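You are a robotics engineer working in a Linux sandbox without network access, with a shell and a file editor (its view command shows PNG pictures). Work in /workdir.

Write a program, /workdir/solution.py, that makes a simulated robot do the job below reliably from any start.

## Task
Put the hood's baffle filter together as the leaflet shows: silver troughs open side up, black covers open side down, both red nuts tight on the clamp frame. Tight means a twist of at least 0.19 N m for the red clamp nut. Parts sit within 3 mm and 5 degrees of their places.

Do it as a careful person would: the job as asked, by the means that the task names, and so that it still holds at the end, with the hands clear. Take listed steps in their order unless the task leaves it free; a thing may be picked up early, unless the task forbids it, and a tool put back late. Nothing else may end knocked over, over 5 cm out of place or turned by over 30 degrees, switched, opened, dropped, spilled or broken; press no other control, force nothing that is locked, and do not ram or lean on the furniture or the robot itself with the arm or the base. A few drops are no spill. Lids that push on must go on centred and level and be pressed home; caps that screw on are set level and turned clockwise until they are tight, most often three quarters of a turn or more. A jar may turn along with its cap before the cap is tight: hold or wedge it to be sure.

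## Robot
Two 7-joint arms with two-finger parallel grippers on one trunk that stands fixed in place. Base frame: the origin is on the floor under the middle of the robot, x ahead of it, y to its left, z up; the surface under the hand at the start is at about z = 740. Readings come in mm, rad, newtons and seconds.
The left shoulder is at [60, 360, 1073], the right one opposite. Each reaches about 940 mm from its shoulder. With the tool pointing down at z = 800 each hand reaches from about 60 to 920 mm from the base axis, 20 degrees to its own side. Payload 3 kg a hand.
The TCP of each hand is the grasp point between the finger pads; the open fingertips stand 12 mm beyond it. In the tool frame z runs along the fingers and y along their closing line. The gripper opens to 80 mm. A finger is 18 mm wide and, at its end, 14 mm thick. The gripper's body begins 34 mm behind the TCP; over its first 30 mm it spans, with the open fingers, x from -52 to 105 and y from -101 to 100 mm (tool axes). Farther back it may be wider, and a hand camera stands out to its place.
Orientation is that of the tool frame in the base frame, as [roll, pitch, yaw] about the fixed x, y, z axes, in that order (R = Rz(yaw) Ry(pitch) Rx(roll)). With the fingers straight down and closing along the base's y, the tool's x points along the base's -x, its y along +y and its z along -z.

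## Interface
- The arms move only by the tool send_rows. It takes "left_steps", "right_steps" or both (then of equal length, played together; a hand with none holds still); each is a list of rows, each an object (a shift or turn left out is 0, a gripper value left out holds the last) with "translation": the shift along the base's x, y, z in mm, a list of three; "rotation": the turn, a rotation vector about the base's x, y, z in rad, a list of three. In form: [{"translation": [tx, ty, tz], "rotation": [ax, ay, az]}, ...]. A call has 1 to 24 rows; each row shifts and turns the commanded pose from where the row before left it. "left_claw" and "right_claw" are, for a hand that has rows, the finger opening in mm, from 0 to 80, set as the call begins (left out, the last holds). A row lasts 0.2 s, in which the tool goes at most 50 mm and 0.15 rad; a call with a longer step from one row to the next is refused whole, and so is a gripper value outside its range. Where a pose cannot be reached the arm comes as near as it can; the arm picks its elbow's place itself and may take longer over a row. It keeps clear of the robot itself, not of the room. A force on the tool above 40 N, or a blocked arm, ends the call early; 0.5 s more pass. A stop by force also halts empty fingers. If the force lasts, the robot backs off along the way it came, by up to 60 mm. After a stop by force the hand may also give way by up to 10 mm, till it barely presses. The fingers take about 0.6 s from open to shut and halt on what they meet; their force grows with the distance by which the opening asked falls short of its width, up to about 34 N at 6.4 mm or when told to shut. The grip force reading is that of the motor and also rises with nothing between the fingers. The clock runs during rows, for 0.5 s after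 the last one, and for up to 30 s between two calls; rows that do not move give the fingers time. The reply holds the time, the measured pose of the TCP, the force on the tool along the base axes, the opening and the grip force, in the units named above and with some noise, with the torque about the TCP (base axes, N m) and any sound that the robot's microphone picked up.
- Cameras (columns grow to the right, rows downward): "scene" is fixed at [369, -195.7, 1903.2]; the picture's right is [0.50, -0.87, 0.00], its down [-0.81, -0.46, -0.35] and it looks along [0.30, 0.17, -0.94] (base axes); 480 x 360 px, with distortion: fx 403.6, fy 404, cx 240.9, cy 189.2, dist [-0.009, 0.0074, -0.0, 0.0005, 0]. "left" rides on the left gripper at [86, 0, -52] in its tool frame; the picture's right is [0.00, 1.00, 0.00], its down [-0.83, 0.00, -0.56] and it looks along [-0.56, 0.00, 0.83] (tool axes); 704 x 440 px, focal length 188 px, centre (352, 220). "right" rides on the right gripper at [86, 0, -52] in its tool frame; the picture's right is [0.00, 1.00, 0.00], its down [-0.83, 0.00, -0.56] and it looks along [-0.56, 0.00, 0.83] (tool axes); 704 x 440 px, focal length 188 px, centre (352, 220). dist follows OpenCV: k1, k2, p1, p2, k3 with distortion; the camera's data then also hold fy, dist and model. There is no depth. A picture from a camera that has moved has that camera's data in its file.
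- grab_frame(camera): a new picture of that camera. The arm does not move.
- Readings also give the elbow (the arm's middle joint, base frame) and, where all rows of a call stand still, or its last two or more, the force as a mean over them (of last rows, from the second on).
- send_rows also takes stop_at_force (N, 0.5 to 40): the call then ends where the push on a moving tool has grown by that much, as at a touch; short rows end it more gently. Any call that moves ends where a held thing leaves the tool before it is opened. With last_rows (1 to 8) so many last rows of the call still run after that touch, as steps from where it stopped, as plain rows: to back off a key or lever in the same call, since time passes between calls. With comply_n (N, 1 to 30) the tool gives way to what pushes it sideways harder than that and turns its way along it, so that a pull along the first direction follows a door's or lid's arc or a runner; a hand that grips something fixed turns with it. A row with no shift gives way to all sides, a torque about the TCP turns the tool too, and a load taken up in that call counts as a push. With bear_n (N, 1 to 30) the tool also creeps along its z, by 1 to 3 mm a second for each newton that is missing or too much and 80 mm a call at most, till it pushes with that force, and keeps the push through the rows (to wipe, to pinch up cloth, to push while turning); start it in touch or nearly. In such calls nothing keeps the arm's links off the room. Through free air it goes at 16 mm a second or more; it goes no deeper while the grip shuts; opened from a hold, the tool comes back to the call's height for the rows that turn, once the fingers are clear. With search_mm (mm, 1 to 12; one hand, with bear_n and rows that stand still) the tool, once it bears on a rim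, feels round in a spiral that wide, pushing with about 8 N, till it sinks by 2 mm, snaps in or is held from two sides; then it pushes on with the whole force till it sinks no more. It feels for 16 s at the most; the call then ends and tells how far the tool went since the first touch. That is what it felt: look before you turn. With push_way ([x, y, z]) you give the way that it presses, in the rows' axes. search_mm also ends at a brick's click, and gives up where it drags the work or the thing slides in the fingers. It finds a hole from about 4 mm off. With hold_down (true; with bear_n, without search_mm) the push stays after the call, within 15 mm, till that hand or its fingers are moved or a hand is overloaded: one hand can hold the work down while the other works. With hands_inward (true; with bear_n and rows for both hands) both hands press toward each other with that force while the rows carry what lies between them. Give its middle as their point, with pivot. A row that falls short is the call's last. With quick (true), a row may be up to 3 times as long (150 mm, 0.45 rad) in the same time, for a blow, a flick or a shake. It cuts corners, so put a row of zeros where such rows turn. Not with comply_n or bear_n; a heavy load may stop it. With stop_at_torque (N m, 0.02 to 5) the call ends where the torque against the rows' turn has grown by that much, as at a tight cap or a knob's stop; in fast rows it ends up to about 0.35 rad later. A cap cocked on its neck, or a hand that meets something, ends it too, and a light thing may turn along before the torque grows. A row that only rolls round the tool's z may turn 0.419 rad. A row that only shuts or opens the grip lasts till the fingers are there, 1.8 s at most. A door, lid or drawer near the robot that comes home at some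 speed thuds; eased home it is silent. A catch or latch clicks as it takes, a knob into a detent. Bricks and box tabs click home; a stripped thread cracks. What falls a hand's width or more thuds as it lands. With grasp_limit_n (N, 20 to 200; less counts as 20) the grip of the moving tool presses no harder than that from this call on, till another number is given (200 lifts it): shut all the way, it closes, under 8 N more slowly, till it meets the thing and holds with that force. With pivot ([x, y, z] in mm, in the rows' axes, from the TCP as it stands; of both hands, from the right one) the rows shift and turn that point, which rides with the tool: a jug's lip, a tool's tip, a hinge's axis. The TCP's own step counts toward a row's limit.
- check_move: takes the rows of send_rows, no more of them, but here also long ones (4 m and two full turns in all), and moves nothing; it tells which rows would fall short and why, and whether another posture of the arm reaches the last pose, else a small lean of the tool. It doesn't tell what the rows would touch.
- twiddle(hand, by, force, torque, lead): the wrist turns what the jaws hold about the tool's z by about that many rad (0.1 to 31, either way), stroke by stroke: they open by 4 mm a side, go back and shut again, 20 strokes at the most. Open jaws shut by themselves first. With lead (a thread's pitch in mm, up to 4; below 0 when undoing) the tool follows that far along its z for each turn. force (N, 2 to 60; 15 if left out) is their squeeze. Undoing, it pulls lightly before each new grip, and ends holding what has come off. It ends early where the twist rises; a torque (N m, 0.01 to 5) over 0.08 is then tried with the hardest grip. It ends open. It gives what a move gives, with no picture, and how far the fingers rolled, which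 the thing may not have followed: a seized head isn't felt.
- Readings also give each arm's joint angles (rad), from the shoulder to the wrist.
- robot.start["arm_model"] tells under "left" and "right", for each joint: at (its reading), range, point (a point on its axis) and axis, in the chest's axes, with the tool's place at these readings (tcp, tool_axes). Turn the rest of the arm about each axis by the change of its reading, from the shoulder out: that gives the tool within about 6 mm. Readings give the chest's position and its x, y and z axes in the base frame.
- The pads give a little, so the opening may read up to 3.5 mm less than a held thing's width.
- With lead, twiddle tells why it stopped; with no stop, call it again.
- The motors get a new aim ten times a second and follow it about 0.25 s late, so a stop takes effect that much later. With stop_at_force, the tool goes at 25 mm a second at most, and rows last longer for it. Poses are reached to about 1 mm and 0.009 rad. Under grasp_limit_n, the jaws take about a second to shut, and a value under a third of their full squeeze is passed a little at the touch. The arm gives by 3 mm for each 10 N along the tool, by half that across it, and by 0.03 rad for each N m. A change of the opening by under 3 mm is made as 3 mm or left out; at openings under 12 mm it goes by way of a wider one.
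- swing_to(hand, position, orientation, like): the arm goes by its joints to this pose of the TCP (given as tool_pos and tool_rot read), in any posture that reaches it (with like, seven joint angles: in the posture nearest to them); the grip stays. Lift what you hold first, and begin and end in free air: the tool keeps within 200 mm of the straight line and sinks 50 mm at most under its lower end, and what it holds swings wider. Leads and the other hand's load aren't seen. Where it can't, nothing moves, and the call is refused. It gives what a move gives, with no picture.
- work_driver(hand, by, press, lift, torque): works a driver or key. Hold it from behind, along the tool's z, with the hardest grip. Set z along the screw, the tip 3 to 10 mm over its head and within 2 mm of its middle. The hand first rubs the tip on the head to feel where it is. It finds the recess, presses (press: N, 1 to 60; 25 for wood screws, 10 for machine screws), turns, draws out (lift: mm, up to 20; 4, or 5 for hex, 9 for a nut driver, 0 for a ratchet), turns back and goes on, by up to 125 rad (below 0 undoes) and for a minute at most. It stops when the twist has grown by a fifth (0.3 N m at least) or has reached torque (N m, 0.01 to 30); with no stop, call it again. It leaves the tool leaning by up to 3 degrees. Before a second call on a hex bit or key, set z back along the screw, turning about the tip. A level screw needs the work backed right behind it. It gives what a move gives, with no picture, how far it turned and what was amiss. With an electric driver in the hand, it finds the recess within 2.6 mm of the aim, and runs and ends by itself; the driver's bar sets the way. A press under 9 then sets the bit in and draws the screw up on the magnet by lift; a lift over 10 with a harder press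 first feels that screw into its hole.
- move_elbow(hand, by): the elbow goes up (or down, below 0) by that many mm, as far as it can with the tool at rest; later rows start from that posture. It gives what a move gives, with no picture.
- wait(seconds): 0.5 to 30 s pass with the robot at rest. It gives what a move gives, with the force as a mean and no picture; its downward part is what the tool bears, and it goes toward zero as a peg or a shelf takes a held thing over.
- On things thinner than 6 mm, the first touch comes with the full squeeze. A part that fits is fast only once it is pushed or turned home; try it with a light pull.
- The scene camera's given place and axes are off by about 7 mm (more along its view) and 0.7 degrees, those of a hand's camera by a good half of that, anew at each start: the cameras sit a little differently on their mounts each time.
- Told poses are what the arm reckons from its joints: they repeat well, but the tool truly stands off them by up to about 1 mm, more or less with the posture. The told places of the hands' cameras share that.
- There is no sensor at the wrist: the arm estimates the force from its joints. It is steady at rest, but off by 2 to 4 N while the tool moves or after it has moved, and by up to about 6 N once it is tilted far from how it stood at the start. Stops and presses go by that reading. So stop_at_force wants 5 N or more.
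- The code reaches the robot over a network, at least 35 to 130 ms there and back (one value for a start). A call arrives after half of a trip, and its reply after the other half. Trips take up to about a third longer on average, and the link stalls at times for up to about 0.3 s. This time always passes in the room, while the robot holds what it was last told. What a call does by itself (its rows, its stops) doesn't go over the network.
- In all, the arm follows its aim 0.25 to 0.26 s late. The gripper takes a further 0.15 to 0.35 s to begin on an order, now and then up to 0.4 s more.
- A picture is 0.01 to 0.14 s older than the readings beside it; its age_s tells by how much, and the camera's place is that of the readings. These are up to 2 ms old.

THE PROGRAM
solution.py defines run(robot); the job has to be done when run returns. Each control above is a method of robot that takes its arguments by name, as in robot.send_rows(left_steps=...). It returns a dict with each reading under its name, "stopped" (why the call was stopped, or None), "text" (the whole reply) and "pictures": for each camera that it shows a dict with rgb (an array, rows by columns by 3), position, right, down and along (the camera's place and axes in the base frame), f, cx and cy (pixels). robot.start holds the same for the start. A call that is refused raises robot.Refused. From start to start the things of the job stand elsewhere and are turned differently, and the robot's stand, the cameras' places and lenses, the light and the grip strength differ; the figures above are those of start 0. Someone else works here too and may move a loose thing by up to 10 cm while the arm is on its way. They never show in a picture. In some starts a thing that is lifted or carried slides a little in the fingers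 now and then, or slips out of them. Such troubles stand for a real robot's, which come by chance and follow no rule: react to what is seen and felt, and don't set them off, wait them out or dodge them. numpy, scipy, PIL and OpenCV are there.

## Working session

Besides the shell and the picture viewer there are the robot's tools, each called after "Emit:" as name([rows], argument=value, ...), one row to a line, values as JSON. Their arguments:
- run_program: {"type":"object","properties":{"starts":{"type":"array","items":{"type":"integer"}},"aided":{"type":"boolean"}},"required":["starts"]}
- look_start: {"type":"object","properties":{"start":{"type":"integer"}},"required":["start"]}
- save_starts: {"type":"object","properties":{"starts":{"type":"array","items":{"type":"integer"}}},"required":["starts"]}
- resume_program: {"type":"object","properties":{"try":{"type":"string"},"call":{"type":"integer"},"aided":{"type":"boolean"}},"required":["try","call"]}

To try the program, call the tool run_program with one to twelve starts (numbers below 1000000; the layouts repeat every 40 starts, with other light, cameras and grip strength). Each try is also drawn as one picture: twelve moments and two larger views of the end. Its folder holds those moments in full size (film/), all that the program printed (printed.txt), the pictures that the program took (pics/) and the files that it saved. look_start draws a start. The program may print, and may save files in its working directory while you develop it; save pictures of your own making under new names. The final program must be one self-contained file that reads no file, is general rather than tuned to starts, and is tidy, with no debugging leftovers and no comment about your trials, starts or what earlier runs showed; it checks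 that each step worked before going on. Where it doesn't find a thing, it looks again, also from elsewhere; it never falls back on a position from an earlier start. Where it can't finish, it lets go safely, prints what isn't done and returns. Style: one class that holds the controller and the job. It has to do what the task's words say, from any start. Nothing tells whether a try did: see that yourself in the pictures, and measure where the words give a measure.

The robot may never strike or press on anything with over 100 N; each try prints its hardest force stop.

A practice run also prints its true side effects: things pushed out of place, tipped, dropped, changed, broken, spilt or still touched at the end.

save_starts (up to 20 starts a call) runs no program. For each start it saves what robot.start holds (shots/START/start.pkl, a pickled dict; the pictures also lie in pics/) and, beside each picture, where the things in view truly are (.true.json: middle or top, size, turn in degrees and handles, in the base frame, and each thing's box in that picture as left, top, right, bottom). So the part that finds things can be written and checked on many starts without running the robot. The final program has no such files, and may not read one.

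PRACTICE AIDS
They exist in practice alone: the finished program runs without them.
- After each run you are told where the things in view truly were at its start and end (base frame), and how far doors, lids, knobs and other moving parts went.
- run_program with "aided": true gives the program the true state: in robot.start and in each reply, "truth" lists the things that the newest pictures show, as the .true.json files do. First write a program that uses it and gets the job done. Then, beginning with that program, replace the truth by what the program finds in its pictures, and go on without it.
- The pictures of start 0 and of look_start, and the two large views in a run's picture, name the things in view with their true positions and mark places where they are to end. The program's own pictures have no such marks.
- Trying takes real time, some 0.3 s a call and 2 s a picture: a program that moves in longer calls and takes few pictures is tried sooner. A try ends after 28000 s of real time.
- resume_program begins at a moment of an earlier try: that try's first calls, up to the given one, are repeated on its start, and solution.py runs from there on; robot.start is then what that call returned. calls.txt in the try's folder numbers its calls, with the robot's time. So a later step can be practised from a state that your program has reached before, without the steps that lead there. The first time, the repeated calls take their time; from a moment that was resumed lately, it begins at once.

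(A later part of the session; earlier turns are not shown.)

```bash
cd /workdir && sed -n 330,700p core.py
```

```text
        hand, part = plan.hand, plan.part
        self.use(hand)
        for height in (100, 36):
            before = part.T
            if height == 100:
                self.travel(hand, raised(part.T @ plan.grip, height), claw=opening)
            else:
                self.glide({hand: raised(part.T @ plan.grip, height)})
            if not self.find(self.look(hand), part):
                if self.on_mat(part):
                    self.survey()
                else:
                    self.locate(hand, part)
                return False
            if self.gap(part.kind, before, part.T) > 9:
                return False
        self.tried[plan.key] += 1
        return self.settle(hand, raised(part.T @ plan.grip, 20), 0.8)

    def set_in(self, plan, seat):
        """Brings the held part over its seat, lines it up by sight and lets it in."""
        hand, part, hold = plan.hand, plan.part, HOLDS[plan.part.kind]

        def wanted(height):
            return raised(self.frame.T @ plan.seat, height - plan.seat[2, 3]) @ inv(self.held.T)

        def off(height):
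            return self.gap(part.kind, part.T, wanted(height) @ self.held.T, flat=True)

        def observe(span):
            view = self.look(hand)
            return self.holding() and self.find_held(view) and self.find_frame([view], span)

        standoff = wanted(self.tallest() + 14 - TABLE) @ pose(30)
        self.travel(hand, standoff if self.can_go(hand, standoff) else standoff @ pose(-30))
        if not (self.holding() and observe(16)):
            return self.recover()
        for _ in range(3):
            last = self.release_height(part, self.frame.T @ plan.seat, inv(self.held.T))
            if last is None or not self.can_go(hand, wanted(last), spare=-8):
                break
            self.glide({hand: wanted(self.tallest() + 14 - TABLE)}, step=25)
            self.glide({hand: wanted(hold.hover)}, step=15)
            for _ in range(5):
                self.settle(hand, wanted(hold.hover), 0.45)
                if not observe(3):
                    return self.recover()
                if off(hold.hover) < 0.6:
                    break
            if part.kind == 'nut':
                return self.start_nut(seat)
            for height in (*hold.checks, last):
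                gripped = self.held.T
                stopped = self.lower(hand, wanted(height))
                if not self.holding():
                    return self.recover()
                self.find_held(self.look(hand))
                if self.gap(part.kind, gripped, self.held.T) > 1.8 or (stopped and part.T[2, 3] > TABLE + height + 1.5):
                    break
            else:
                self.held = None
                self.grip(hand, hold.release)
                return self.locate(hand, part)
            self.glide({hand: raised(self.aim[hand], TABLE + hold.hover + 8 - part.T[2, 3])}, step=8)
            if not observe(6):
                break
        self.recover()

    def locate(self, hand, part):
        """Looks whether a part that was let go or lost lies in a seat, and else where it has come to rest."""
        views = self.look_around(hand, part.T, (-0.8, 0.8))
        self.find_frame(views, 16)
        if self.find_seated(views, part):
            return
        views += self.look_around(hand, part.T, (1.5, 0, -1.5))
        if self.find_fallen(views, part):
            return
        count = len(self.parts)
        self.parts = [other for other in self.parts if other is not part]
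        self.survey()
        if len(self.parts) < count:
            part.T = self.frame.T @ pose(*self.dice.uniform(-70, 70, 2), 25) @ inv(pose(*part.T[:3, 3])) @ part.T
            self.parts.append(part)

    def start_nut(self, seat):
        """Sets the held nut on its stud, gives it the first turn and goes on to drive it."""
        hand, nut = self.held.hand, self.held.part

        def sunk():
            return nut.T[2, 3] < TABLE + 37.5

        self.lower(hand, raised(self.frame.T @ SEATS[seat][1], 8) @ inv(self.held.T))
        if self.holding():
            self.bear(hand, 5, rows=5)
        if self.holding() and not sunk():
            self.bear(hand, 5, search_mm=4)
        if not (self.holding() and sunk()):
            return self.recover()
        self.roll(hand, self.roll_room(hand, 1), bear_n=5)
        self.held = None
        nut.T = raised(self.frame.T @ SEATS[seat][1], 5)
        self.drive(nut, hand)

    def stud_under(self, part):
        """The open seat on whose stud this nut sits, or None."""
        for seat, (kind, place, _) in enumerate(SEATS):
            T = inv(self.frame.T @ place) @ part.T
            if kind == part.kind == 'nut' and not self.seated(seat) and np.hypot(*T[:2, 3]) < 6 and -3 < T[2, 3] < 11 and T[2, 2] > 0.98:
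                return seat
        return None

    def drive(self, nut, hand=None):
        """Turns a nut on its stud clockwise, stroke by stroke, until it is tight. The hand, if given, is at the nut."""
        seat, hold = self.stud_under(nut), HOLDS['nut']
        if not hand:
            hand = min(self.seat_hands(seat, self.frame.T), key=lambda hand: hand != self.active)
            self.use(hand)
            self.travel(hand, self.over(hand, nut.T, LOOK_HEIGHT), claw=hold.release)
            self.glide({hand: self.over(hand, nut.T, TABLE + 70)})
        for _ in range(14):
            self.grip(hand, hold.release)
            if not self.find_on_stud(self.look(hand), nut):
                break
            self.roll(hand, self.roll_room(hand, -1))
            self.settle(hand, pose(*nut.T[:2, 3], TABLE + 45.5, heading(self.tool(hand) @ DOWN)) @ DOWN, 0.9)
            self.grip(hand, 0)
            if abs(self.opening(hand) - hold.width) > 2.5:
                break
            if self.tighten(hand, nut):
                nut.seat = seat
                break
        self.grip(hand, hold.wide)
        self.rise(hand)
        if nut.seat is None:
            self.locate(hand, nut)

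    def tighten(self, hand, nut):
        """One stroke on the gripped nut. True if it has come down on the clamp and resists hard enough."""
        room = self.roll_room(hand, 1)
        if nut.T[2, 3] > TABLE + 30:
            self.roll(hand, room)
            return False
        if not self.roll(hand, room, step=0.2, stop_at_torque=0.2) or self.roll_room(hand, 1) < 0.3:
            return False
        self.roll(hand, 0.6, step=0.1)
        gripped = self.state[hand + '_wrist_torque'][2]
        self.grip(hand, HOLDS['nut'].release)
        twist = gripped - self.state[hand + '_wrist_torque'][2]
        return twist > 0.22 and self.find_on_stud(self.look(hand), nut) and nut.T[2, 3] < TABLE + 29.5

    def set_down(self, goal):
        """Lays the held part on the mat."""
        hand, part = self.held.hand, self.held.part
        self.travel(hand, raised(goal, self.tallest() + 12 - TABLE) @ inv(self.held.T))
        if not self.holding():
            return self.recover()
        self.glide({hand: raised(goal, 10) @ inv(self.held.T)}, step=15)
        self.lower(hand, raised(goal, 0.5) @ inv(self.held.T))
        self.held, part.T = None, goal
        self.grip(hand, HOLDS[part.kind].wide)
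        self.rise(hand)

    def let_go(self):
        """Lays whatever is held on a free spot of the mat, or else back where it came from."""
        held = self.held
        if held and self.holding():
            self.lift()
            spots = self.spots(held.part, held.hand, inv(held.T), 30)
            self.set_down(next(spots, held.origin))
        self.held = None

    def recover(self):
        """After a slip or a miss: frees the hand and finds out anew where things lie."""
        held = self.held
        if self.holding():
            self.let_go()
            self.survey()
        else:
            self.held = None
            self.locate(held.hand, held.part)

    def shift_frame(self, plan):
        """Slides the frame by a rail to where the hands can work on it."""
        if self.take_hold(plan):
            self.glide({plan.hand: plan.goal @ inv(self.frame.T) @ self.aim[plan.hand]}, step=8)
            self.move_frame(plan.goal)
            self.grip(plan.hand, HOLDS['frame'].release)
            self.rise(plan.hand)
            self.survey()

    def drag(self, plan):
        """Presses the shut fingertips on a part that cannot be gripped and draws it to where it can."""
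        hand = plan.hand
        if self.approach(plan, 0):
            self.lower(hand, raised(plan.part.T @ plan.grip, 1))
            self.bear(hand, 6, rows=3)
            n = int(np.linalg.norm(plan.shift) / 7) + 1
            self.bear(hand, 6, rows=n, shift=plan.shift / n)
            plan.part.T = pose(*plan.shift) @ plan.part.T
            self.rise(hand)

    # ------------------------------------------------------------------ planning

    def others(self, part):
        return [(other.kind, other.T) for other in [self.frame, *self.parts] if other is not part]

    def tallest(self):
        """The height of the highest thing that a carried part has to clear."""
        return max(carry(T, corners(SHAPES[kind].hull[0]))[:, 2].max() for kind, T in self.others(self.held and self.held.part))

    def move_frame(self, T):
        for part in self.parts:
            if part.seat is not None:
                part.T = T @ inv(self.frame.T) @ part.T
        self.frame.T = T

    @staticmethod
    def gap(kind, A, B, flat=False):
        """How far a corner of the shape lies from itself between two poses, along the second one's axes."""
        if kind == 'nut':
            return abs(A - B)[:2 if flat else 3, 3].max()
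        points = corners(SHAPES[kind].hull[0])
        return abs(carry(inv(B) @ A, points) - points)[:, :2 if flat else 3].max()

    @staticmethod
    def wrist(hand, T):
        """The way from the shoulder to the middle of the wrist at this pose of the tool."""
        line = T[:3, 3] - 207 * T[:3, 2] - SHOULDER[hand]
        out = line - (line @ T[:3, 2]) * T[:3, 2]
        return line - 88 * out / np.linalg.norm(out)

    @staticmethod
    def wrist_roll(hand, T):
        """About where the last joint stands at this pose of the tool."""
        x, y = T[:2, 3] - SHOULDER[hand][:2]
        return wrap(SIDE[hand] * (heading(T @ DOWN) - np.arctan2(y, x)) + 0.785) - 0.785

    def room(self, points):
        """How far the points keep from the walls and from the leaning leaflet."""
        x, y, z = carry(inv(self.leaflet), points).T
        leaflet = np.max([0.9 * (0.47 * z - 96 - x), abs(y) - 210, z - 265], axis=0)
        return min(leaflet.min(), self.mat.left + 5 - points[:, 1].max(), self.mat.back - points[:, 0].max())

    def can_go(self, hand, T, spare=0.0, reach=698.0):
        """Whether the arm reaches this pose of the tool, with the hand clear of walls, leaflet and table."""
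        stretch = np.linalg.norm(self.wrist(hand, T))
        if not (245 + spare < stretch < reach - spare and T[1, 3] * SIDE[hand] > -260 + spare):
            return False
        points = carry(T, GRIPPER)
        return (-3.2 + spare / 100 < self.wrist_roll(hand, T) < 1.7 - spare / 100
                and self.room(points) > 14 + spare and points[:, 2].min() > TABLE + 12 + spare)

    def clearance(self, points, part):
        """How far the points keep from all things but this part."""
        least = 99.0
        for kind, T in self.others(part):
            local = carry(inv(T), points)
            local = local[box_distance(SHAPES[kind].hull, local) < 30]
            if len(local):
                least = min(least, box_distance(SHAPES[kind].boxes, local).min())
        return least

    def hand_fits(self, T, opening, part, margin):
        return (self.clearance(carry(T, wire(finger_boxes(opening), 4)), part) > margin
                and self.clearance(carry(T, GRIPPER), part) > 6)

    def hulls_apart(self, part, T):
        """How far the part at T keeps from the other things that are not fixed to it, seen from above."""
        own = SHAPES[part.kind].hull
        least = 99.0
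        for other in [self.frame, *self.parts]:
            if other is not part and other.seat is None and np.linalg.norm(other.T[:2, 3] - T[:2, 3]) < 340:
                hull = SHAPES[other.kind].hull
                for A, B, a, b in ((T, other.T, own, hull), (other.T, T, hull, own)):
                    points = carry(inv(B) @ A, wire(a * [1, 1, 0], 12)) * [1, 1, 0] + [0, 0, 7]
                    least = min(least, box_distance(b, points).min())
        return least

    def lies_well(self, part, T, margin):
        """Whether the part would lie on the mat at T, apart from everything else."""
        points = carry(T, wire(SHAPES[part.kind].hull, 20))
        return (points[:, 0].min() > self.mat.near + 10 and points[:, 1].min() > self.mat.right
                and self.room(points) > min(margin, 5) and self.hulls_apart(part, T) > margin)

    @staticmethod
    def grips(kind, tilts=(0, 8, 16, -10, -20, -30)):
        """The ways to hold this kind, easiest first, as (cost, turn, pose of the tool in the part's axes)."""
        hold, ways = HOLDS[kind], []
        for turn, back, side, depth, tilt in itertools.product(hold.turns, hold.backs, hold.sides, hold.depths, np.radians(tilts)):
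            height = hold.top - depth + 12 * np.cos(tilt) + 9 * abs(np.sin(tilt))
            cost = abs(back - hold.backs[0]) / 15 + 12 * abs(tilt) + hold.depths[0] - depth
            ways.append((cost, turn, pose(yaw=turn) @ pose(-back, side, height, pitch=-tilt) @ DOWN))
        return sorted(ways, key=lambda way: way[0])

    def picks(self, parts, **how):
        """Every way in which a hand can grip one of the parts, best first.

        The hand may lean less than a part that lies askew; the jaws then square the part by the skew.
        """
        plans = []
        for part, hand in itertools.product(parts, SIDE):
            fallen = not self.on_mat(part)
            for (cost, turn, grip), share in itertools.product(self.grips(part.kind, **how), (0, 0.5, 1) if fallen else (0,)):
                lean = np.arcsin((part.T @ grip)[2, 1])
                skew = pose(roll=-share * lean)
                T = part.T @ grip @ inv(skew)
                if abs(share * lean) < 0.5 and self.can_go(hand, T, reach=STRETCHED):
                    key = self.next_seat(), hand, grip.tobytes()
                    cost += (abs(self.wrist_roll(hand, T)) / 2 + (hand != self.active) + 3 * (not self.can_go(hand, T))
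                             + np.linalg.norm(T[:2, 3] - self.frame.T[:2, 3]) / 300 + 15 * abs(share * lean) + self.tried[key])
                    plans.append(SimpleNamespace(hand=hand, part=part, turn=turn, grip=inv(part.T) @ T, skew=skew, key=key,
                                                 cost=cost, margin=0 if fallen else 2.5))
        for plan in sorted(plans, key=lambda plan: plan.cost):
            if self.hand_fits(plan.part.T @ plan.grip, HOLDS[plan.part.kind].wide, plan.part, plan.margin):
                yield plan

    def release_height(self, part, place, grip):
        """The lowest height of the part over its place at which the fingers can open, or None."""
        hold = HOLDS[part.kind]
        fingers = carry(place @ grip, wire(finger_boxes(hold.release), 2))
        for lift in np.arange(0 if part.kind == 'clamp' else 2, hold.drop + 0.1, 0.5):
            if self.clearance(fingers + [0, 0, lift], part) > 1.3:
                return place[2, 3] + lift - TABLE
        return None

    def can_set(self, hand, kind, T, spare=0.0):
        """Whether the hand can work at this pose of the tool over a seat; over a nut it has to turn all round."""
        if kind == 'nut':
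            return T[2, 2] < -0.999 and all(self.can_go(hand, self.over(hand, T, T[2, 3], SIDE[hand] * roll), spare)
                                            for roll in np.linspace(-2.9, 1.5, 9))
        return self.can_go(hand, T, spare)

    def seat_hands(self, seat, frame, spare=0.0):
        """The hands that could fill the seat with the frame at this pose."""
        kind, place, side = SEATS[seat]
        hold = HOLDS[kind]
        tools = [frame @ place @ pose(0, side, hold.top + 3, turn) @ pose(-hold.backs[0]) @ DOWN for turn in HALVES]
        return [hand for hand in SIDE if any(self.can_set(hand, kind, T, spare) for T in tools)]

    def direct_plan(self, seat, parts):
        """The best way to take one of the parts straight to the seat, or None."""
        kind, place, _ = SEATS[seat]
        hands, best = self.seat_hands(seat, self.frame.T), None
        for plan in self.picks(parts, **({'tilts': (0,)} if kind == 'nut' else {})):
            if best and plan.cost > best.cost:
                break
            grip = plan.grip @ plan.skew
            for turn in HOLDS[kind].turns if plan.hand in hands else ():
                where = self.frame.T @ place @ pose(yaw=turn)
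                cost = plan.cost + abs(self.wrist_roll(plan.hand, where @ grip)) / 2
                if ((not best or cost < best.cost) and self.can_set(plan.hand, kind, where @ grip)
                        and self.can_go(plan.hand, where @ grip) and self.release_height(plan.part, where, grip) is not None):
                    best = SimpleNamespace(**{**vars(plan), 'cost': cost, 'seat': place @ pose(yaw=turn)})
        return best

    def would_do(self, part, T, test):
        """The result of test() if the part lay at T."""
        real, part.T = part.T, T
        result = test()
        part.T = real
        return result

    def spots(self, part, hand, grip, spare):
        """Free places on the mat at which the hand can lay the part down with this grip, nearest first."""
        turns = np.radians((0,) if part.kind == 'nut' else (0, 45, -45, 90, -90))
        places = itertools.product(range(400, 760, 40), range(-320, 321, 40), turns)
        for x, y, turn in sorted(places, key=lambda place: np.linalg.norm(place[:2] - part.T[:2, 3]) + 40 * abs(place[2])):
            T = pose(x, y, TABLE, heading(part.T) + turn)
            if self.can_go(hand, T @ grip, spare) and self.lies_well(part, T, 28):
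                yield T
```

```bash
cd /workdir && sed -n 700,1030p core.py
```

```text
    def relay_plan(self, seat, parts):
        """A way to carry one of the parts to a free spot from which it can go straight to the seat, or None."""
        hands, tried = self.seat_hands(seat, self.frame.T), set()
        for plan in self.picks(parts):
            part = plan.part
            if (id(part), plan.hand, plan.turn) not in tried:
                tried.add((id(part), plan.hand, plan.turn))
                for plan.goal in self.spots(part, plan.hand, plan.grip @ plan.skew, 10):
                    if (any(self.can_go(hand, self.over(hand, plan.goal, TABLE + 20), 35) for hand in hands)
                            and self.would_do(part, plan.goal, lambda: self.direct_plan(seat, [part]))):
                        return plan
        return None

    def presses(self, part):
        """The best ways for the shut fingertips to press on the part, as (hand, pose of the tool in the part's axes)."""
        ways, fingers = [], wire(finger_boxes(0), 3)
        for hand, (x, y, z), yaw, tilt in itertools.product(SIDE, HOLDS[part.kind].spots, np.arange(24) * np.pi / 12,
                                                            np.radians((0, 8, 15, -15, -25, -35))):
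            grip = pose(x, y, z, yaw, -tilt) @ pose(9 * np.sign(tilt), 0, 12) @ DOWN
            T = part.T @ grip
            if self.can_go(hand, T, -12):
                ways.append((np.hypot(x, 2 * y) / 30 + 5 * abs(tilt) + abs(self.wrist_roll(hand, T)) / 2
                             + self.tried[self.next_seat(), hand, grip.tobytes()]
                             + 2 * sum(not self.can_go(hand, T, spare) for spare in (0, -4, -8)), hand, grip))
        ways = (way[1:] for way in sorted(ways, key=lambda way: way[0]))
        return list(itertools.islice(((hand, grip) for hand, grip in ways if self.hand_fits(part.T @ grip, 0, part, 3)
                                      and box_distance(SHAPES[part.kind].boxes, carry(grip, fingers)).min() > -0.1), 30))

    def drag_plan(self, parts):
        """Where to press on one of the parts and which way to draw it so that it can be gripped."""
        shifts = [length * np.array([np.cos(way), np.sin(way)]) for length in (45, 70, 100, 130, 160)
                  for way in np.arange(16) * np.pi / 8]
        options = [(part, self.presses(part)) for part in parts]
        for margin, (part, presses), shift in itertools.product((8, 0, -99), options, shifts):
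            goal = pose(*shift) @ part.T
            fit = next((press for press in presses if self.can_go(press[0], goal @ press[1])), None)
            if (fit and all(self.lies_well(part, pose(*share * shift) @ part.T, margin) for share in (1, 0.7, 0.4))
                    and self.would_do(part, pose(*0.7 * shift) @ part.T, lambda: any(self.picks([part])))):
                hand, grip = fit
                return SimpleNamespace(hand=hand, part=part, grip=grip, shift=shift, key=(self.next_seat(), hand, grip.tobytes()))
        raise RuntimeError('cannot get at the next ' + parts[0].kind)

    def frame_plan(self, seat):
        """A grip on a rail and a short way for the frame that brings the open seats within reach, or None.

        While loose parts are in the way, this waits for as long as the next seat can be filled as it is.
        """
        frame, seats = self.frame, range(seat, len(SEATS))
        if all(self.seat_hands(later, frame.T) for later in seats):
            return None
        urgent = not self.seat_hands(seat, frame.T)
        plans = list(self.picks([frame], tilts=(0,)))
        shifts = sorted(itertools.product(range(-150, 31, 15), range(-135, 136, 15)), key=np.linalg.norm)
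        for needed, margin in [(seats, 12)] + [([seat], 12), ([seat], 3), ([seat], -99)] * urgent:
            for x, y in shifts:
                goal = pose(x, y) @ frame.T
                plan = next((plan for plan in plans if self.can_go(plan.hand, goal @ plan.grip)), None)
                if (plan and all(self.seat_hands(later, goal, 8) for later in needed[::-1])
                        and all(self.lies_well(frame, pose(x * share, y * share) @ frame.T, margin) for share in (1, 0.5))):
                    plan.goal = goal
                    return plan
        if urgent:
            raise RuntimeError('cannot bring the frame within reach')
        return None

    @staticmethod
    def over(hand, T, height, turn=0.0):
        """The pose of the hand pointing down over a place, turned by so much from straight out."""
        x, y = T[:2, 3] - SHOULDER[hand][:2]
        return pose(*T[:2, 3], height, np.arctan2(y, x) + turn) @ DOWN

    def vantage(self, hand, T, turn):
        """A pose from which the hand looks down at a place, as near to it as the hand can turn freely."""
        way = np.array([560, 60 * SIDE[hand]]) - T[:2, 3]
        for share in np.linspace(0, 1, 26):
            near = pose(*share * way) @ T
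            if all(self.can_go(hand, self.over(hand, near, LOOK_HEIGHT, angle), 10) for angle in (-1.5, -0.75, 0, 0.75, 1.5)):
                break
        return self.over(hand, near, LOOK_HEIGHT, turn)

    # ------------------------------------------------------------------ moving

    def call(self, control, **arguments):
        """Uses a control of the robot. Returns why it was stopped, or None."""
        reply = getattr(self.robot, control)(**arguments)
        self.state.update(reply)
        return reply['stopped']

    def tool(self, hand):
        return pose(*self.state[hand + '_tool_pos'], *self.state[hand + '_tool_rot'][::-1])

    def opening(self, hand):
        return self.state[hand + '_opening']

    def holding(self):
        hold = HOLDS[self.held.part.kind]
        return self.opening(self.held.hand) > 0.5 * hold.width

    def follow(self, paths, claw=None, **options):
        """Sends the hands through lists of poses, a row each. Returns why they were stopped, or None."""
        for first in range(0, max(map(len, paths.values())), 24):
            arguments = dict(options)
            for hand, path in paths.items():
                arguments[hand + '_steps'] = rows = []
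                for T in path[first:first + 24]:
                    turn = Rotation.from_matrix(T[:3, :3] @ self.aim[hand][:3, :3].T).as_rotvec()
                    rows.append({'translation': (T - self.aim[hand])[:3, 3].tolist(), 'rotation': turn.tolist()})
                    self.aim[hand] = T
                if claw is not None:
                    arguments[hand + '_claw'] = claw
            stopped = self.call('send_rows', **arguments)
            if 'out of reach' in self.state['text']:
                stopped = stopped or 'out of reach'
            if self.held and not self.held.lost:
                self.held.part.T = self.tool(self.held.hand) @ self.held.T
                self.held.lost = not self.holding()
            if stopped or 'bear_n' in options:
                self.aim.update({hand: self.tool(hand) for hand in paths})
            if stopped:
                return stopped
        return None

    def course(self, hand, start, goal):
        """Start and change of the six numbers of a move, the wrist turning the way that it has room for."""
        a, b = unpack(start @ DOWN), unpack(goal @ DOWN)
        change = b - a
        swing = np.diff([np.arctan2(p[1] - SHOULDER[hand][1], p[0] - SHOULDER[hand][0]) for p in (a, b)])[0]
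        change[3] = wrap(change[3])
        roll = self.wrist_roll(hand, start)
        roll += 2 * np.pi * np.round((self.state[hand + '_joint angles'][6] - roll) / (2 * np.pi)) * (start is self.aim[hand])
        if abs(change[3]) > 0.3:
            change[3] = swing + SIDE[hand] * (self.wrist_roll(hand, goal) - roll)
        return a, change

    def glide(self, goals, step=45, claw=None, **options):
        """Moves the hands straight to their goals, easing into them."""
        courses = {hand: self.course(hand, self.aim[hand], goal) for hand, goal in goals.items()}
        rows = max(max(np.linalg.norm(d[:3]) / step, abs(d[3:]).sum() / min(0.14, step / 250)) for _, d in courses.values())
        ease = max(0.0, 1 - 0.12 / max(rows, 1e-6))
        shares = [*np.linspace(0, ease, int(rows) + 2)[1:], 1, 1]
        paths = {hand: [pose(*(a + share * d)) @ DOWN for share in shares] for hand, (a, d) in courses.items()}
        return self.follow(paths, claw, **options)

    def travel(self, hand, goal, claw=None):
        """Goes to the goal over the parts, turning where the hand and its load keep clear of walls and leaflet."""
        if not self.held:
            self.rise(hand)
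            self.unwind(hand)
        points = GRIPPER
        if self.held:
            points = np.vstack([points, carry(self.held.T, wire(SHAPES[self.held.part.kind].hull, 25))])
        start, routes = self.aim[hand], []
        for share, inward in itertools.product((0.5, 0, 1), (0, 50, 100, 160, 240)):
            via = start[:3, 3] * (1 - share) + goal[:3, 3] * share
            way = np.array([560, 60 * SIDE[hand], via[2]]) - via
            via = via + way * min(1, inward / (np.linalg.norm(way) + 1))
            routes.append([pose(*via - T[:3, 3]) @ T for T in (start, goal)] + [goal])

        def room(T):
            return min(self.room(carry(T, points)), STRETCHED + 4 - np.linalg.norm(self.wrist(hand, T)))

        def tightest(route):
            legs = [self.course(hand, A, B) for A, B in zip([start, *route], route)]
            elbow = [self.mat.left - 200 - max(a[1], a[1] + d[1]) for a, d in legs if abs(d[3]) > 0.6]
            return min(elbow + [room(pose(*(a + share * d)) @ DOWN) for a, d in legs for share in np.linspace(0, 1, 13)])

        enough = min(12, room(start), room(goal)) - 2
        for T in max([[goal], *routes], key=lambda route: min(tightest(route), enough)):
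            if self.glide({hand: T}, step=25 if self.held else 45, claw=claw):
                return
            if T is not goal:
                self.unwind(hand)

    def rise(self, hand):
        """Lifts the empty hand straight up to where it clears all parts."""
        if self.aim[hand][2, 3] < LOOK_HEIGHT - 25:
            self.glide({hand: raised(self.aim[hand], LOOK_HEIGHT - self.aim[hand][2, 3])}, step=15)

    def unwind(self, hand):
        """Brings the elbow back over the line from shoulder to hand, where it keeps off the wall."""
        joints, T = self.state[hand + '_joint angles'], self.tool(hand)
        if abs(joints[2]) > 0.25 and T[2, 2] < -0.99 and not self.held:
            x, y, z = self.wrist(hand, T)
            stretch = min(np.linalg.norm([x, y, z]), 715)
            shoulder = np.arctan2(np.hypot(x, y), z) - np.arccos((stretch ** 2 - 47620) / (653.2 * stretch)) - 0.255
            elbow = np.arccos((stretch ** 2 - 260960) / 256580) + 0.467
            like = [-SIDE[hand] * np.arctan2(y, x), shoulder, 0, elbow, 0, np.pi - shoulder - elbow, self.wrist_roll(hand, T)]
            try:
                self.call('swing_to', hand=hand, position=self.state[hand + '_tool_pos'],
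                          orientation=self.state[hand + '_tool_rot'], like=[float(angle) for angle in like])
            except self.robot.Refused:
                return
            self.aim[hand] = self.tool(hand)

    def use(self, hand):
        """Makes this the working hand, or none, with the other one parked high."""
        if self.active not in (None, hand):
            self.travel(self.active, PARK[self.active])
        self.active = hand

    def settle(self, hand, goal, tolerance):
        """Corrects the pose by the readings. False if it stays far off.

        The arm ignores tiny steps, so each correction goes up and back.
        """
        marks = np.array([[90.0, 0, 10], [-90.0, 0, 10]])
        for attempt in range(7):
            error = carry(goal, marks) - carry(self.tool(hand), marks)
            if abs(error[:, :2]).max() < tolerance and abs(error[:, 2]).max() < tolerance + 0.6:
                break
            change = unpack(inv(self.tool(hand)) @ goal)
            far = abs(error).max() > 3
            T = self.aim[hand] @ pose(*change * (1 if far else 0.8 if attempt == 0 else 0.5))
            if far:
                self.glide({hand: T}, step=15)
            else:
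                self.follow({hand: [raised(T, 6) @ pose(yaw=-0.04), T, T]})
        return abs(carry(goal, marks) - carry(self.tool(hand), marks)).max() < 2.5

    def lower(self, hand, goal):
        """Goes down gently to the goal's height. Returns why it was stopped, or None."""
        drop = goal[2, 3] - self.tool(hand)[2, 3]
        n = int(abs(drop) / 5) + 1
        return self.follow({hand: [raised(self.aim[hand], drop * min(k + 1, n) / n) for k in range(n + 1)]}, stop_at_force=7)

    def bear(self, hand, force, rows=1, shift=(0, 0), **options):
        """Presses down with this force while the hand shifts by so much a row."""
        path = [pose(*np.multiply(shift, k + 1)) @ self.aim[hand] for k in range(rows)]
        return self.follow({hand: path}, bear_n=force, push_way=[0, 0, -1], **options)

    def grip(self, hand, opening):
        self.follow({hand: [self.aim[hand]]}, claw=opening)

    def roll_room(self, hand, way):
        """How far the hand can still turn clockwise (way 1) or back (way -1), with its sign."""
        joint = self.state[hand + '_joint angles'][6]
        return way * 1.13 * max(0.0, 1.65 - joint if way * SIDE[hand] < 0 else joint + 2.9)

    def roll(self, hand, angle, step=0.41, **options):
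        """Turns the hand clockwise about its own axis."""
        n = int(abs(angle) / step) + 1
        return self.follow({hand: [self.aim[hand] @ pose(yaw=angle * (k + 1) / n) for k in range(n)]}, **options)

    # ------------------------------------------------------------------ seeing

    def look(self, hand):
        self.call('grab_frame', camera=hand)
        return self.make_view(hand, self.state['pictures'][hand], self.tool(hand), self.opening(hand))

    def make_view(self, hand, picture, tool, opening):
        """A picture made ready for measuring, with the hand's own fingers masked out."""
        told = pose(*picture['position'])
        told[:3, :3] = Rotation.from_matrix(np.array([picture['right'], picture['down'], picture['along']]).T).as_matrix()
        rgb = picture['rgb'].astype(np.float32)
        log = np.log(cv2.GaussianBlur(rgb, (0, 0), 0.8) + 8)
        root = cv2.GaussianBlur(np.sqrt(rgb / 255), (0, 0), 0.6)
        grey = root.mean(2, keepdims=True)
        view = SimpleNamespace(hand=hand, told=told, tool=tool, f=picture['f'], centre=np.array([picture['cx'], picture['cy']]),
                               tone=grey + 2.5 * cv2.GaussianBlur(root - grey, (0, 0), 0.7), light=log.mean(2),
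                               green=log[..., 1] - (log[..., 0] + log[..., 2]) / 2, red=log[..., 0] - log[..., 1])
        own = np.zeros(rgb.shape[:2], np.uint8)
        for box in [*finger_boxes(opening), PALM]:
            pixels = self.project(view, carry(tool, corners(box)))[0]
            cv2.fillConvexPoly(own, cv2.convexHull(pixels.round().astype(np.int32)), 1)
        margin = (61, 29) if (self.mount[hand] == np.eye(4)).all() else (7, 7)
        view.clear = 1 - cv2.dilate(own, np.ones(margin, np.uint8))
        view.gaps = self.edge_gaps(view.tone, view.clear > 0)
        return view

    def camera(self, view):
        return view.told @ self.mount[view.hand]

    def project(self, view, points, camera=None):
        """Pixels and depths of points."""
        camera = self.camera(view) if camera is None else camera
        local = (points - camera[:3, 3]) @ camera[:3, :3]
        depth = np.maximum(local[..., 2], 1e-3)
        return np.clip(local[..., :2] / depth[..., None] * view.f + view.centre, -9999, 9999), depth

    @staticmethod
    def read(image, pixels, how=cv2.INTER_LINEAR):
        """The image at the pixels (a 2-D array of them), and zero outside it."""
        return cv2.remap(image, pixels.astype(np.float32), None, how)

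    def top_map(self, views):
        """The table from above: where it is not bare green mat, where it is red, and how light it is."""
        X, Y = np.meshgrid(MAP_X, MAP_Y, indexing='ij')
        grid = np.dstack([X, Y, np.full(X.shape, TABLE + 8)])
        middle = (abs(X - 620) < 280) & (abs(Y) < 430)
        total, sums = np.zeros(X.shape), np.zeros((3,) + X.shape)
        for view in views:
            pixels = self.project(view, grid)[0]
            ray = grid - self.camera(view)[:3, 3]
            far = np.linalg.norm(ray, axis=2)
            seen = (self.read(view.clear, pixels, cv2.INTER_NEAREST) > 0) & (-ray[..., 2] > 0.35 * far)
            green, light = self.read(view.green, pixels), self.read(view.light, pixels)
            level = self.mat_green.setdefault(view.hand, np.percentile(green[seen & middle], 60))
            weight = seen * (ray[..., 2] / far) ** 4 * (300 / far) ** 2
            total += weight
            sums += weight * np.array([np.clip((level - green - 0.025) / 0.05, 0, 1),
                                       np.clip(self.read(view.red, pixels) / 0.3 - 0.7, 0, 1),
                                       light - np.median(light[seen & middle])])
        taken, red, light = (sums / (total + 1e-9)).astype(np.float32)
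        return SimpleNamespace(seen=total > 0, taken=taken, red=red, light=light)

    @staticmethod
    def footprint(points, origin, size):
        """The cells under sets of corners, in a map of that size whose first cell lies at origin."""
        mask = np.zeros(size, np.uint8)
        for box in points:
            cells = (box[:, :2] - origin) / CELL
            cv2.fillConvexPoly(mask, cv2.convexHull((cells[:, ::-1] * 16).round().astype(np.int32)), 1, shift=4)
        return mask

    def cells(self, T, half_x, half_y):
        """The map's cells in a rectangle about T."""
        points = carry(T, corners(np.array([[-half_x, -half_y, 0], [half_x, half_y, 0]])))
        return self.footprint([points], [MAP_X[0], MAP_Y[0]], (len(MAP_X), len(MAP_Y))) > 0

    def spot(self, image, allowed, boxes, yaws):
        """Score and pose at which the outline of the boxes (sets of corners) stands out best in the map."""
        half = int(np.linalg.norm(boxes[..., :2], axis=-1).max() / CELL) + 8
        best = (-1.0, None)
        for yaw in yaws:
            inner = self.footprint(carry(pose(yaw=yaw), boxes), -half * CELL, (2 * half + 1,) * 2)
            away = cv2.distanceTransform(1 - inner, cv2.DIST_L2, 3) * CELL
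            outer = (away > 4) & (away < 17)
            score = cv2.filter2D(image, -1, (inner / inner.sum() - outer / outer.sum()).astype(np.float32)) * allowed
            i, j = np.unravel_index(score.argmax(), score.shape)
            if score[i, j] > best[0]:
```

```bash
cd /workdir && sed -n 1030,1370p core.py
```

```text
            if score[i, j] > best[0]:
                best = (score[i, j], pose(MAP_X[i], MAP_Y[j], TABLE, yaw))
        return best

    def read_map(self, top):
        """Notes the mat's borders, the leaflet, the frame and the loose parts."""
        def solid(boxes, T=np.eye(4)):
            return np.array([carry(T, corners(box)) for box in boxes])

        bare = (top.taken < 0.5) & top.seen
        right, left = MAP_Y[longest_run(bare[(MAP_X > 330) & (MAP_X < 1000)].mean(0) > 0.25)]
        near, back = MAP_X[longest_run(bare[:, (MAP_Y > -450) & (MAP_Y < 500)].mean(1) > 0.25)]
        self.mat = SimpleNamespace(left=left, right=right, near=near, back=back)
        free = np.outer((MAP_X > near + 6) & (MAP_X < back - 6), (MAP_Y > right + 6) & (MAP_Y < left - 6))
        self.leaflet = self.spot(top.taken * free, free, solid(mirrored((-96, 96, -210, 210, 0, 1))), np.radians(np.arange(-15, 16)))[1]
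        free &= ~self.cells(self.leaflet @ pose(100), 200, 218)
        half_turn = np.radians(np.arange(0, 180, 3))
        self.parts = [part for part in self.parts if part.seat is not None or not self.on_mat(part)]
        fallen = [self.cells(part.T, *SHAPES[part.kind].size[:2] + 4) for part in self.parts if part.seat is None]

        def note(kind, T):
            self.parts.append(SimpleNamespace(kind=kind, T=T, seat=None))

        def wanted(kind):
            return sum(kind == seat[0] for seat in SEATS) - sum(kind == part.kind for part in self.parts)

        if wanted('clamp'):
            score, T = self.spot(top.taken * free, free, solid(SHAPES['clamp'].boxes), half_turn)
            if score > 0.5:
                note('clamp', T)
                free &= ~self.cells(T, 124, 104)
        inside = [solid(SHAPES[part.kind].boxes, inv(self.frame.T) @ part.T) for part in self.parts if part.seat is not None]
        yaws = heading(self.frame.T) + np.radians(np.arange(-60, 61, 3)) if inside else half_turn + np.pi / 2
        score, T = self.spot(top.taken * free, free, np.vstack([solid(SHAPES['frame'].boxes), *inside]), yaws)
        if score < 0.3:
            raise RuntimeError('cannot find the frame')
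        self.frame = self.frame or SimpleNamespace(kind='frame', T=T, seat=None)
        self.move_frame(T)
        free &= ~np.any([self.cells(T, 126, 106), *fallen], axis=0)
        while wanted('nut'):
            score, T = self.spot(top.red * free, free, solid(SHAPES['nut'].boxes), [0])
            if score < 0.25:
                break
            note('nut', T)
            free &= ~self.cells(T, 22, 22)
        for _ in range(wanted('trough') + wanted('cover')):
            score, T = self.spot(top.taken * free, free, solid(mirrored((-86, 86, -20, 20, 0, 1))), half_turn)
            if score < 0.5:
                break
            length = 220 * (top.taken * free)[self.cells(T, 110, 14)].mean()
            dark = -0.4 - np.median(top.light[self.cells(T, 70, 14)])
            note('cover' if (length - 164) / 20 + dark / 0.5 > 0 else 'trough', T)
            free &= ~self.cells(T, 95, 24)

    def find(self, view, part):
        """Measures a lying part anew. False if it is not near where it was."""
        if part is self.frame:
            return self.find_frame([view], 16)
        others, level = self.others(part), self.on_mat(part)
        turn = {} if part.kind == 'nut' else {'yaw': 10}
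        T = self.search([view], part.kind, part.T, others, 2, x=22, y=18, **turn) if level else part.T
        T = self.search([view], part.kind, T, others, 0.6, x=3, y=3, **{name: 3 for name in turn})
        T, share = self.refine([view], part.kind, T, others, (FLAT[:5] + [5 if turn else 0.01]) if level else FREE)
        if share > 0.4:
            part.T = T
        return share > 0.4

    def find_frame(self, views, span):
        """Measures the frame anew, by the clamp once that lies on it. False if it is not near where it was."""
        body = next((part for part in self.parts if part.kind == 'clamp' and part.seat is not None), self.frame)
        others, T = self.others(body), body.T
        if span > 4:
            T = self.search(views, body.kind, T, others, 2, x=span, y=span, yaw=span / 2)
        T = self.search(views, body.kind, T, others, 0.7, x=2.2, y=2.2, z=1.5, yaw=1.5)
        T, share = self.refine(views, body.kind, T, others, [3, 3, 0.5, 0.2, 0.2, 3], 3)
        if share > 0.35:
            self.move_frame(level(T, body.T[2, 3]) @ inv(body.T) @ self.frame.T)
        return share > 0.35

    def find_held(self, view, first=False):
        """Measures how the part sits in the fingers. After the first look it can only slide and tip between them."""
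        part = self.held.part
        others = [(kind, raised(T, 2)) for kind, T in self.others(part)]
        T = view.tool @ self.held.T
        if part.kind == 'nut':
            found = self.search([view], 'nut', pose(*T[:3, 3], heading(view.tool)), [], 0.7, x=6, z=6)
            found, share = self.refine([view], 'nut', found, [], [2, 1, 2, 0.01, 0.01, 0.01])
            T[:3, 3] = found[:3, 3]
        else:
            starts = itertools.product((0, -1, 1), (0, -1.5, 1.5)) if first else [(0, 0)]
            sigma = [2, 1, 0.2, 1, 0.25, 1] if first else [1, 0.05, 0.1, 0.05, 0.2, 0.05]
            T, share = max((self.refine([view], part.kind, T @ pose(x, y), others, sigma, 3) for y, x in starts), key=lambda fit: fit[1])
            slid = self.search([view], part.kind, T, others, 1.0, 0.05, x=12, z=7, pitch=16)
            if not np.allclose(slid, T):
                slid, better = self.refine([view], part.kind, slid, others, [2, sigma[1], 1, 0.05, 1, sigma[5]], 3)
                T, share = (slid, better) if better > share + 0.12 else (T, share)
        if share > 0.35:
            self.held.T, part.T = inv(view.tool) @ T, T
        return share > 0.35

    def open_places(self, part):
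        """The open seats for the part's kind, with their poses turned the way that it lies."""
        places = [(seat, self.frame.T @ place) for seat, (kind, place, _) in enumerate(SEATS)
                  if kind == part.kind != 'nut' and not self.seated(seat)]
        return [(seat, T @ pose(yaw=np.pi * (T[:3, 0] @ part.T[:3, 0] < 0))) for seat, T in places]

    def find_seated(self, views, part):
        """Whether the views clearly show the part level in the open seat nearest to where it was last."""
        others = self.others(part)
        for seat, place in self.open_places(part):
            if np.linalg.norm((place - part.T)[:2, 3]) < 25:
                T = self.search(views, part.kind, place, others, 0.5, x=1.5, y=1.5, z=1, yaw=1)
                T, share = self.refine(views, part.kind, T, others, [1, 1, 0.5, 0.3, 0.3, 1], 2)
                return share > 0.55 and self.note_seated(part, T)
        return False

    def note_seated(self, part, T):
        """Notes the part as seated if this pose of it lies in an open seat."""
        for seat, place in self.open_places(part):
            if self.gap(part.kind, T, place) < 3:
                part.T, part.seat = level(T, place[2, 3]), seat
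                return True
        return False

    def find_fallen(self, views, part):
        """Looks for the part in any pose near its last one, among the edges that nothing else accounts for."""
        kind, others = 'inside' if part.kind == 'trough' else part.kind, self.others(part)
        form, views, floor = SHAPES[kind], [self.unexplained(view, others) for view in views], self.heights(others)

        def doubt(poses, slack):
            points = carry(poses.astype(np.float32), form.points[::3].astype(np.float32))
            i, j = np.moveaxis(np.clip((points[..., :2] - [MAP_X[0], MAP_Y[0]]) / CELL + 0.5, 0, np.array(floor.shape) - 1).astype(int), -1, 0)
            sunk = (floor[i, j] - points[..., 2]).max(-1)
            return 0.03 * np.clip(sunk / slack - 1, 0, 8) + 0.1 * abs(poses[..., 2, 1])

        poses = self.landings(views, part, 100000)
        for slack, survivors in ((5, 400), (4, 400), (3, 200), (2.2, 100), (1.6, 60), (1.2, 30), (1, 12)):
            keep = self.dice.permutation(len(form.points))[:80]
            flat = poses.reshape(-1, 4, 4)
            scores = np.mean([self.match(view, flat, form.points[keep], form.ways[keep], slack) for view in views], axis=0)
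            scores = (scores - np.concatenate([doubt(some, slack) for some in np.array_split(flat, 20)])).reshape(poses.shape[:2])
            poses = poses[np.arange(len(poses)), scores.argmax(1)][np.argsort(-scores.max(1))[:survivors]]
            x, y, z, yaw, pitch, roll = self.dice.normal(size=(6, survivors, 12000 // survivors)) * slack * 0.6
            steps = pose(2 * x, y, z, yaw / form.size[0], pitch / form.size[0], roll / form.size[1])
            steps[:, 0] = np.eye(4)
            poses = poses[:, None] @ steps
        fits = [self.refine(views, part.kind, T, others, [3, 2, 1, 0.5, 2, 2], 3)[0] for T in poses[:, 0]]
        rests = [level(fits[0], TABLE), *(place for _, place in self.open_places(part))]
        fits += [self.refine(views, part.kind, self.search(views, kind, T, others, 0.7, x=1.5, y=1.5, yaw=1), others, FLAT, 2)[0] for T in rests]
        scores = np.array([np.mean([self.shown(view, kind, T, T[None], others, 0.8) for view in views]) - doubt(T, 1.2) for T in fits])
        scores[-len(rests):] += 0.03
        self.scores = scores
        if scores.max() > 0.3:
            part.T = fits[scores.argmax()]
            self.note_seated(part, part.T)
        return scores.max() > 0.3

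    def heights(self, things):
        """A map of how high the solid parts of these things stand."""
        floor = np.full((len(MAP_X), len(MAP_Y)), TABLE, np.float32)
        for kind, T in things:
            for box in SHAPES[kind].boxes:
                points = carry(T, corners(box))
                floor = np.maximum(floor, points[1::2, 2].min() * self.footprint([points], [MAP_X[0], MAP_Y[0]], floor.shape))
        return cv2.erode(floor, np.ones((3, 3)))

    def landings(self, views, part, n):
        """Random poses in which the part may have come to rest; most are nearly level."""
        form, dice = SHAPES[part.kind], self.dice
        x, y, _, yaw = unpack(part.T)[:4]
        spread = dice.choice([0.3, 1], n)
        pitch, roll = dice.choice([0, 0.2, 0.2], n) * dice.normal(size=n), dice.choice([0, 0.3], n) * dice.normal(size=n)
        if part.kind == 'nut':
            x, y, z = dice.normal(self.reddest(views, part), 2, (n, 3)).T
            return (pose(x, y, z, dice.uniform(0, 2 * np.pi, n), 0, 2 * roll) @ pose(z=-10))[:, None]
        T = pose(dice.normal(x, 40 * spread), dice.normal(y, 40 * spread), 0, dice.normal(yaw, 0.4 * spread), pitch, roll)
        lowest = carry(T, corners(form.hull[0]))[..., 2].min(1)
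        return raised(T, TABLE - lowest + dice.choice([0, 32], n) * dice.random(n))[:, None]

    def reddest(self, views, nut):
        """The point near the nut's last place that looks red in all views, apart from the other nut."""
        steps = np.arange(-150, 151, 3.0)
        points = np.stack(np.meshgrid(steps + nut.T[0, 3], steps + nut.T[1, 3], TABLE + np.arange(4, 50, 3)), -1).reshape(len(steps), -1, 3)
        red = [self.read(cv2.GaussianBlur(np.clip(view.red / 0.3 - 0.7, 0, 1), (0, 0), 5), self.project(view, points)[0]) for view in views]
        score = np.sort(red, axis=0)[:-1].mean(0) * (carry(inv(self.leaflet), points)[..., 0] < -96)
        for kind, T in self.others(nut):
            score *= (kind != 'nut') | (np.linalg.norm(points - T[:3, 3], axis=-1) > 24)
        return points.reshape(-1, 3)[score.argmax()]

    def unexplained(self, view, known):
        """A copy of the view without the edges of the known things."""
        mask = np.zeros_like(view.clear)
        for kind, T in known:
            u, v = self.outline(view, kind, T, known).pixels.astype(int).T
            mask[v, u] = 1
        view = SimpleNamespace(**vars(view))
        view.gaps = self.edge_gaps(view.tone, view.clear > cv2.dilate(mask, np.ones((5, 5), np.uint8)))
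        return view

    def find_on_stud(self, view, nut):
        """Measures the place and height of a nut on its stud."""
        T = self.search([view], 'nut', nut.T, [], 0.7, x=4, y=4, z=4)
        T, share = self.refine([view], 'nut', T, [], [1, 1, 2, 0.01, 0.01, 0.01])
        if share > 0.4:
            nut.T = T
        return share > 0.4

    @staticmethod
    def edge_gaps(tone, where):
        """For eight directions of the normal, each pixel's distance to the nearest such edge."""
        gx, gy = (cv2.Sobel(tone, -1, *d) / 8 for d in ((1, 0), (0, 1)))
        xx, xy, yy = (cv2.GaussianBlur((a * b).sum(2), (0, 0), 1.2) for a, b in ((gx, gx), (gx, gy), (gy, gy)))
        normal = np.arctan2(2 * xy, xx - yy) / 2
        cos, sin = np.cos(normal), np.sin(normal)
        slope = np.linalg.norm(gx * cos[..., None] + gy * sin[..., None], axis=2) * 4000
        floor = max(60, 3 * np.median(slope))
        edges = cv2.Canny((slope * cos).astype(np.int16), (slope * sin).astype(np.int16), floor, 1.8 * floor, L2gradient=True)
        masks = [(edges > 0) & where & (abs(wrap(normal - k * np.pi / 8, np.pi)) < 0.33) for k in range(8)]
        return np.array([cv2.distanceTransform(1 - mask.astype(np.uint8), cv2.DIST_L2, 5) for mask in masks])

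    @staticmethod
    def blocked(boxes, T, points, eye):
        """Which points the boxes at pose T hide from the eye."""
        start, eye = carry(inv(T), points), carry(inv(T), eye[None])
        ray = eye - start + 1e-9
        a = (boxes[:, 0] + 0.05 - start[:, None]) / ray[:, None]
        b = (boxes[:, 1] - 0.05 - start[:, None]) / ray[:, None]
        enter, leave = np.minimum(a, b).max(2), np.maximum(a, b).min(2)
        return ((enter < leave) & (leave > 1e-3) & (enter < 1)).any(1)

    def outline(self, view, kind, T, others):
        """The shape's edge points that the view shows, with their pixels, normals and pixels per mm."""
        form = SHAPES[kind]
        points = carry(T, form.points)
        pixels, depth = self.project(view, points)
        shown = np.flatnonzero(self.read(view.clear, pixels[None], cv2.INTER_NEAREST)[0])
        eye = self.camera(view)[:3, 3]
        for other, place in [(kind, T), *others]:
            shown = shown[~self.blocked(SHAPES[other].boxes, place, points[shown], eye)]
        way = self.project(view, points[shown] + form.ways[shown] @ T[:3, :3].T)[0] - pixels[shown]
        length = np.linalg.norm(way, axis=1) + 1e-9
        return SimpleNamespace(points=form.points[shown], ways=form.ways[shown], pixels=pixels[shown], scale=view.f / depth[shown],
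                               normals=way[:, ::-1] * [-1, 1] / length[:, None], weight=np.minimum(3 * length, 3))

    def match(self, view, poses, points, ways, slack):
        """For each pose, the share of these edge points that lie within about slack mm of a like edge in the view."""
        local = (inv(self.camera(view)) @ poses)[:, :3].astype(np.float32)
        points, ways = np.c_[points, np.ones(len(points))].T.astype(np.float32), ways.T.astype(np.float32)
        scores, (_, rows, columns) = [], view.gaps.shape
        for T in np.array_split(local, len(local) // 500 + 1):
            (x, y, z), (dx, dy, dz) = np.moveaxis(T @ points, 1, 0), np.moveaxis(T[..., :3] @ ways, 1, 0)
            scale = view.f / np.maximum(z, 1)
            way = np.rint(np.arctan2(dx * z - x * dz, y * dz - dy * z) * (8 / np.pi)).astype(int) % 8
            u = np.clip(x * scale + (view.centre[0] + 0.5), 0, columns - 1).astype(int)
            v = np.clip(y * scale + (view.centre[1] + 0.5), 0, rows - 1).astype(int)
            scores.append(np.exp(-0.5 * (view.gaps[way, v, u] / np.maximum(slack * scale, 1)) ** 2).mean(1))
        return np.concatenate(scores)

    def shown(self, view, kind, T, poses, others, slack):
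        """The match of poses near T, on the part of the outline that can be seen at T."""
        line = self.outline(view, kind, T, others)
        if len(line.points) < 12:
            return np.zeros(len(poses))
        keep = self.dice.permutation(len(line.points))[:300]
        return self.match(view, poses, line.points[keep], line.ways[keep], slack)

    def search(self, views, kind, T, others, step, gain=0.0, **spans):
        """The best of a grid of poses about T, along its own axes, if it beats T by the gain.

        Turns count in mm at the shape's rim.
        """
        x, y, _ = SHAPES[kind].size
        levers = {'yaw': x, 'pitch': x, 'roll': y}
        axes = [np.arange(-int(span / step), int(span / step) + 1) * step / levers.get(name, 1) for name, span in spans.items()]
        poses = T @ pose(**dict(zip(spans, (axis.ravel() for axis in np.meshgrid(*axes)))))
        scores = np.mean([self.shown(view, kind, T, poses, others, 0.7 * step) for view in views], axis=0)
        scores[len(scores) // 2] += gain
        return poses[scores.argmax()]

    def edge_offsets(self, view, line, reach):
        """How far along its normal each point of the outline has its edge, and whether it has one."""
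        steps = np.arange(-reach - 1, reach + 1.01, 0.25)
        across = line.pixels[:, None] + steps[:, None] * line.normals[:, None]
        along = (line.normals[:, ::-1] * [-1, 1])[:, None]
        profile = sum(self.read(view.tone, across + k * along, cv2.INTER_CUBIC) for k in (-2, -1, 0, 1, 2)) / 5
        slope = np.linalg.norm(profile[:, 4:] - profile[:, :-4], axis=2)
        before, here, after, steps = slope[:, :-2], slope[:, 1:-1], slope[:, 2:], steps[3:-3]
        worth = ((here > before) & (here >= after) & (here > 0.022)) * np.sqrt(here) * np.exp(-2 * (steps / reach) ** 2)
        best = (np.arange(len(worth)), worth.argmax(1))
        fine = (before - after)[best] / np.minimum((before - 2 * here + after)[best], -1e-9) / 8
        return steps[best[1]] + np.clip(fine, -0.2, 0.2), worth[best] > 0

    def refine(self, views, kind, T, others, sigma, widest=5, calibrate=False):
        """Fits the pose, and if asked the camera's mount, to the edges. Returns it with the share of edges met."""
        hand = views[0].hand
        prior = 1 / np.r_[sigma, [4, 4, 4, 1, 1, 1] if calibrate else []] ** 2
        start, mount, x, shares = T, self.mount[hand], np.zeros(12), []
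        for reach in np.minimum(widest, (5, 4, 3, 2, 2, 1.5, 1.5)):
            H, g, shares = np.diag(prior), -prior * x[:len(prior)], []
            for view in views:
                line = self.outline(view, kind, T, others)
                if len(line.points) < 12:
                    return start, 0.0
                offset, found = self.edge_offsets(view, line, reach)
                moved = [self.project(view, carry(start @ nudge(d[:6]), line.points), view.told @ mount @ nudge(d[6:]))[0]
                         for d in x + 0.01 * np.eye(12)[:len(prior)]]
                J = ((np.array(moved) - line.pixels) * line.normals).sum(2).T / 0.01
                weight = 0.1 * found * line.weight / (1 + (4 * offset / reach) ** 2)
                H, g = H + J.T @ (J * weight[:, None]), g + J.T @ (weight * offset)
                met = found & (abs(offset) < np.maximum(0.7, 0.4 * line.scale))
                whole = np.average(met, weights=line.weight)
                axis = abs(line.ways).argmax(1)
                shares += [whole] + [met[axis == k].mean() + 0.25 for k in (0, 1) if (axis == k).sum() > 15]
            x[:len(prior)] += np.linalg.solve(H, g)
            T = start @ nudge(x[:6])
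            if calibrate:
                self.mount[hand] = mount @ nudge(x[6:])
        return T, min(shares)

    def fit_mount(self, views, frame):
        """Finds how the camera sits on its mount from views of the frame. Returns the frame and the share of edges met."""
        marks, seen = corners(SHAPES['frame'].hull[0]), []
        for view in views:
            T = self.search([view], 'frame', frame, [], 4, x=32, y=32, z=12, yaw=12)
            T = self.search([view], 'frame', T, [], 1.5, x=5, y=5, z=5, yaw=3)
            T = self.refine([view], 'frame', T, [], [5, 5, 5, 1.5, 1.5, 5])[0]
            seen.append(carry(inv(view.told) @ T, marks))

        def misfit(x):
            wanted = carry(frame @ pose(x[0], x[1], 0, x[2] / 100), marks)
            found = [carry(view.told @ nudge(x[3:]), points) for view, points in zip(views, seen)]
            return np.r_[(found - wanted).ravel(), x[3:] / [4, 4, 4, 1, 1, 1]]

        x = least_squares(misfit, np.zeros(9)).x
        self.mount[views[0].hand] = nudge(x[3:])
        return self.refine(views, 'frame', frame @ pose(x[0], x[1], 0, x[2] / 100), [], FLAT, calibrate=True)


def run(robot):
    Job(robot).run()
```

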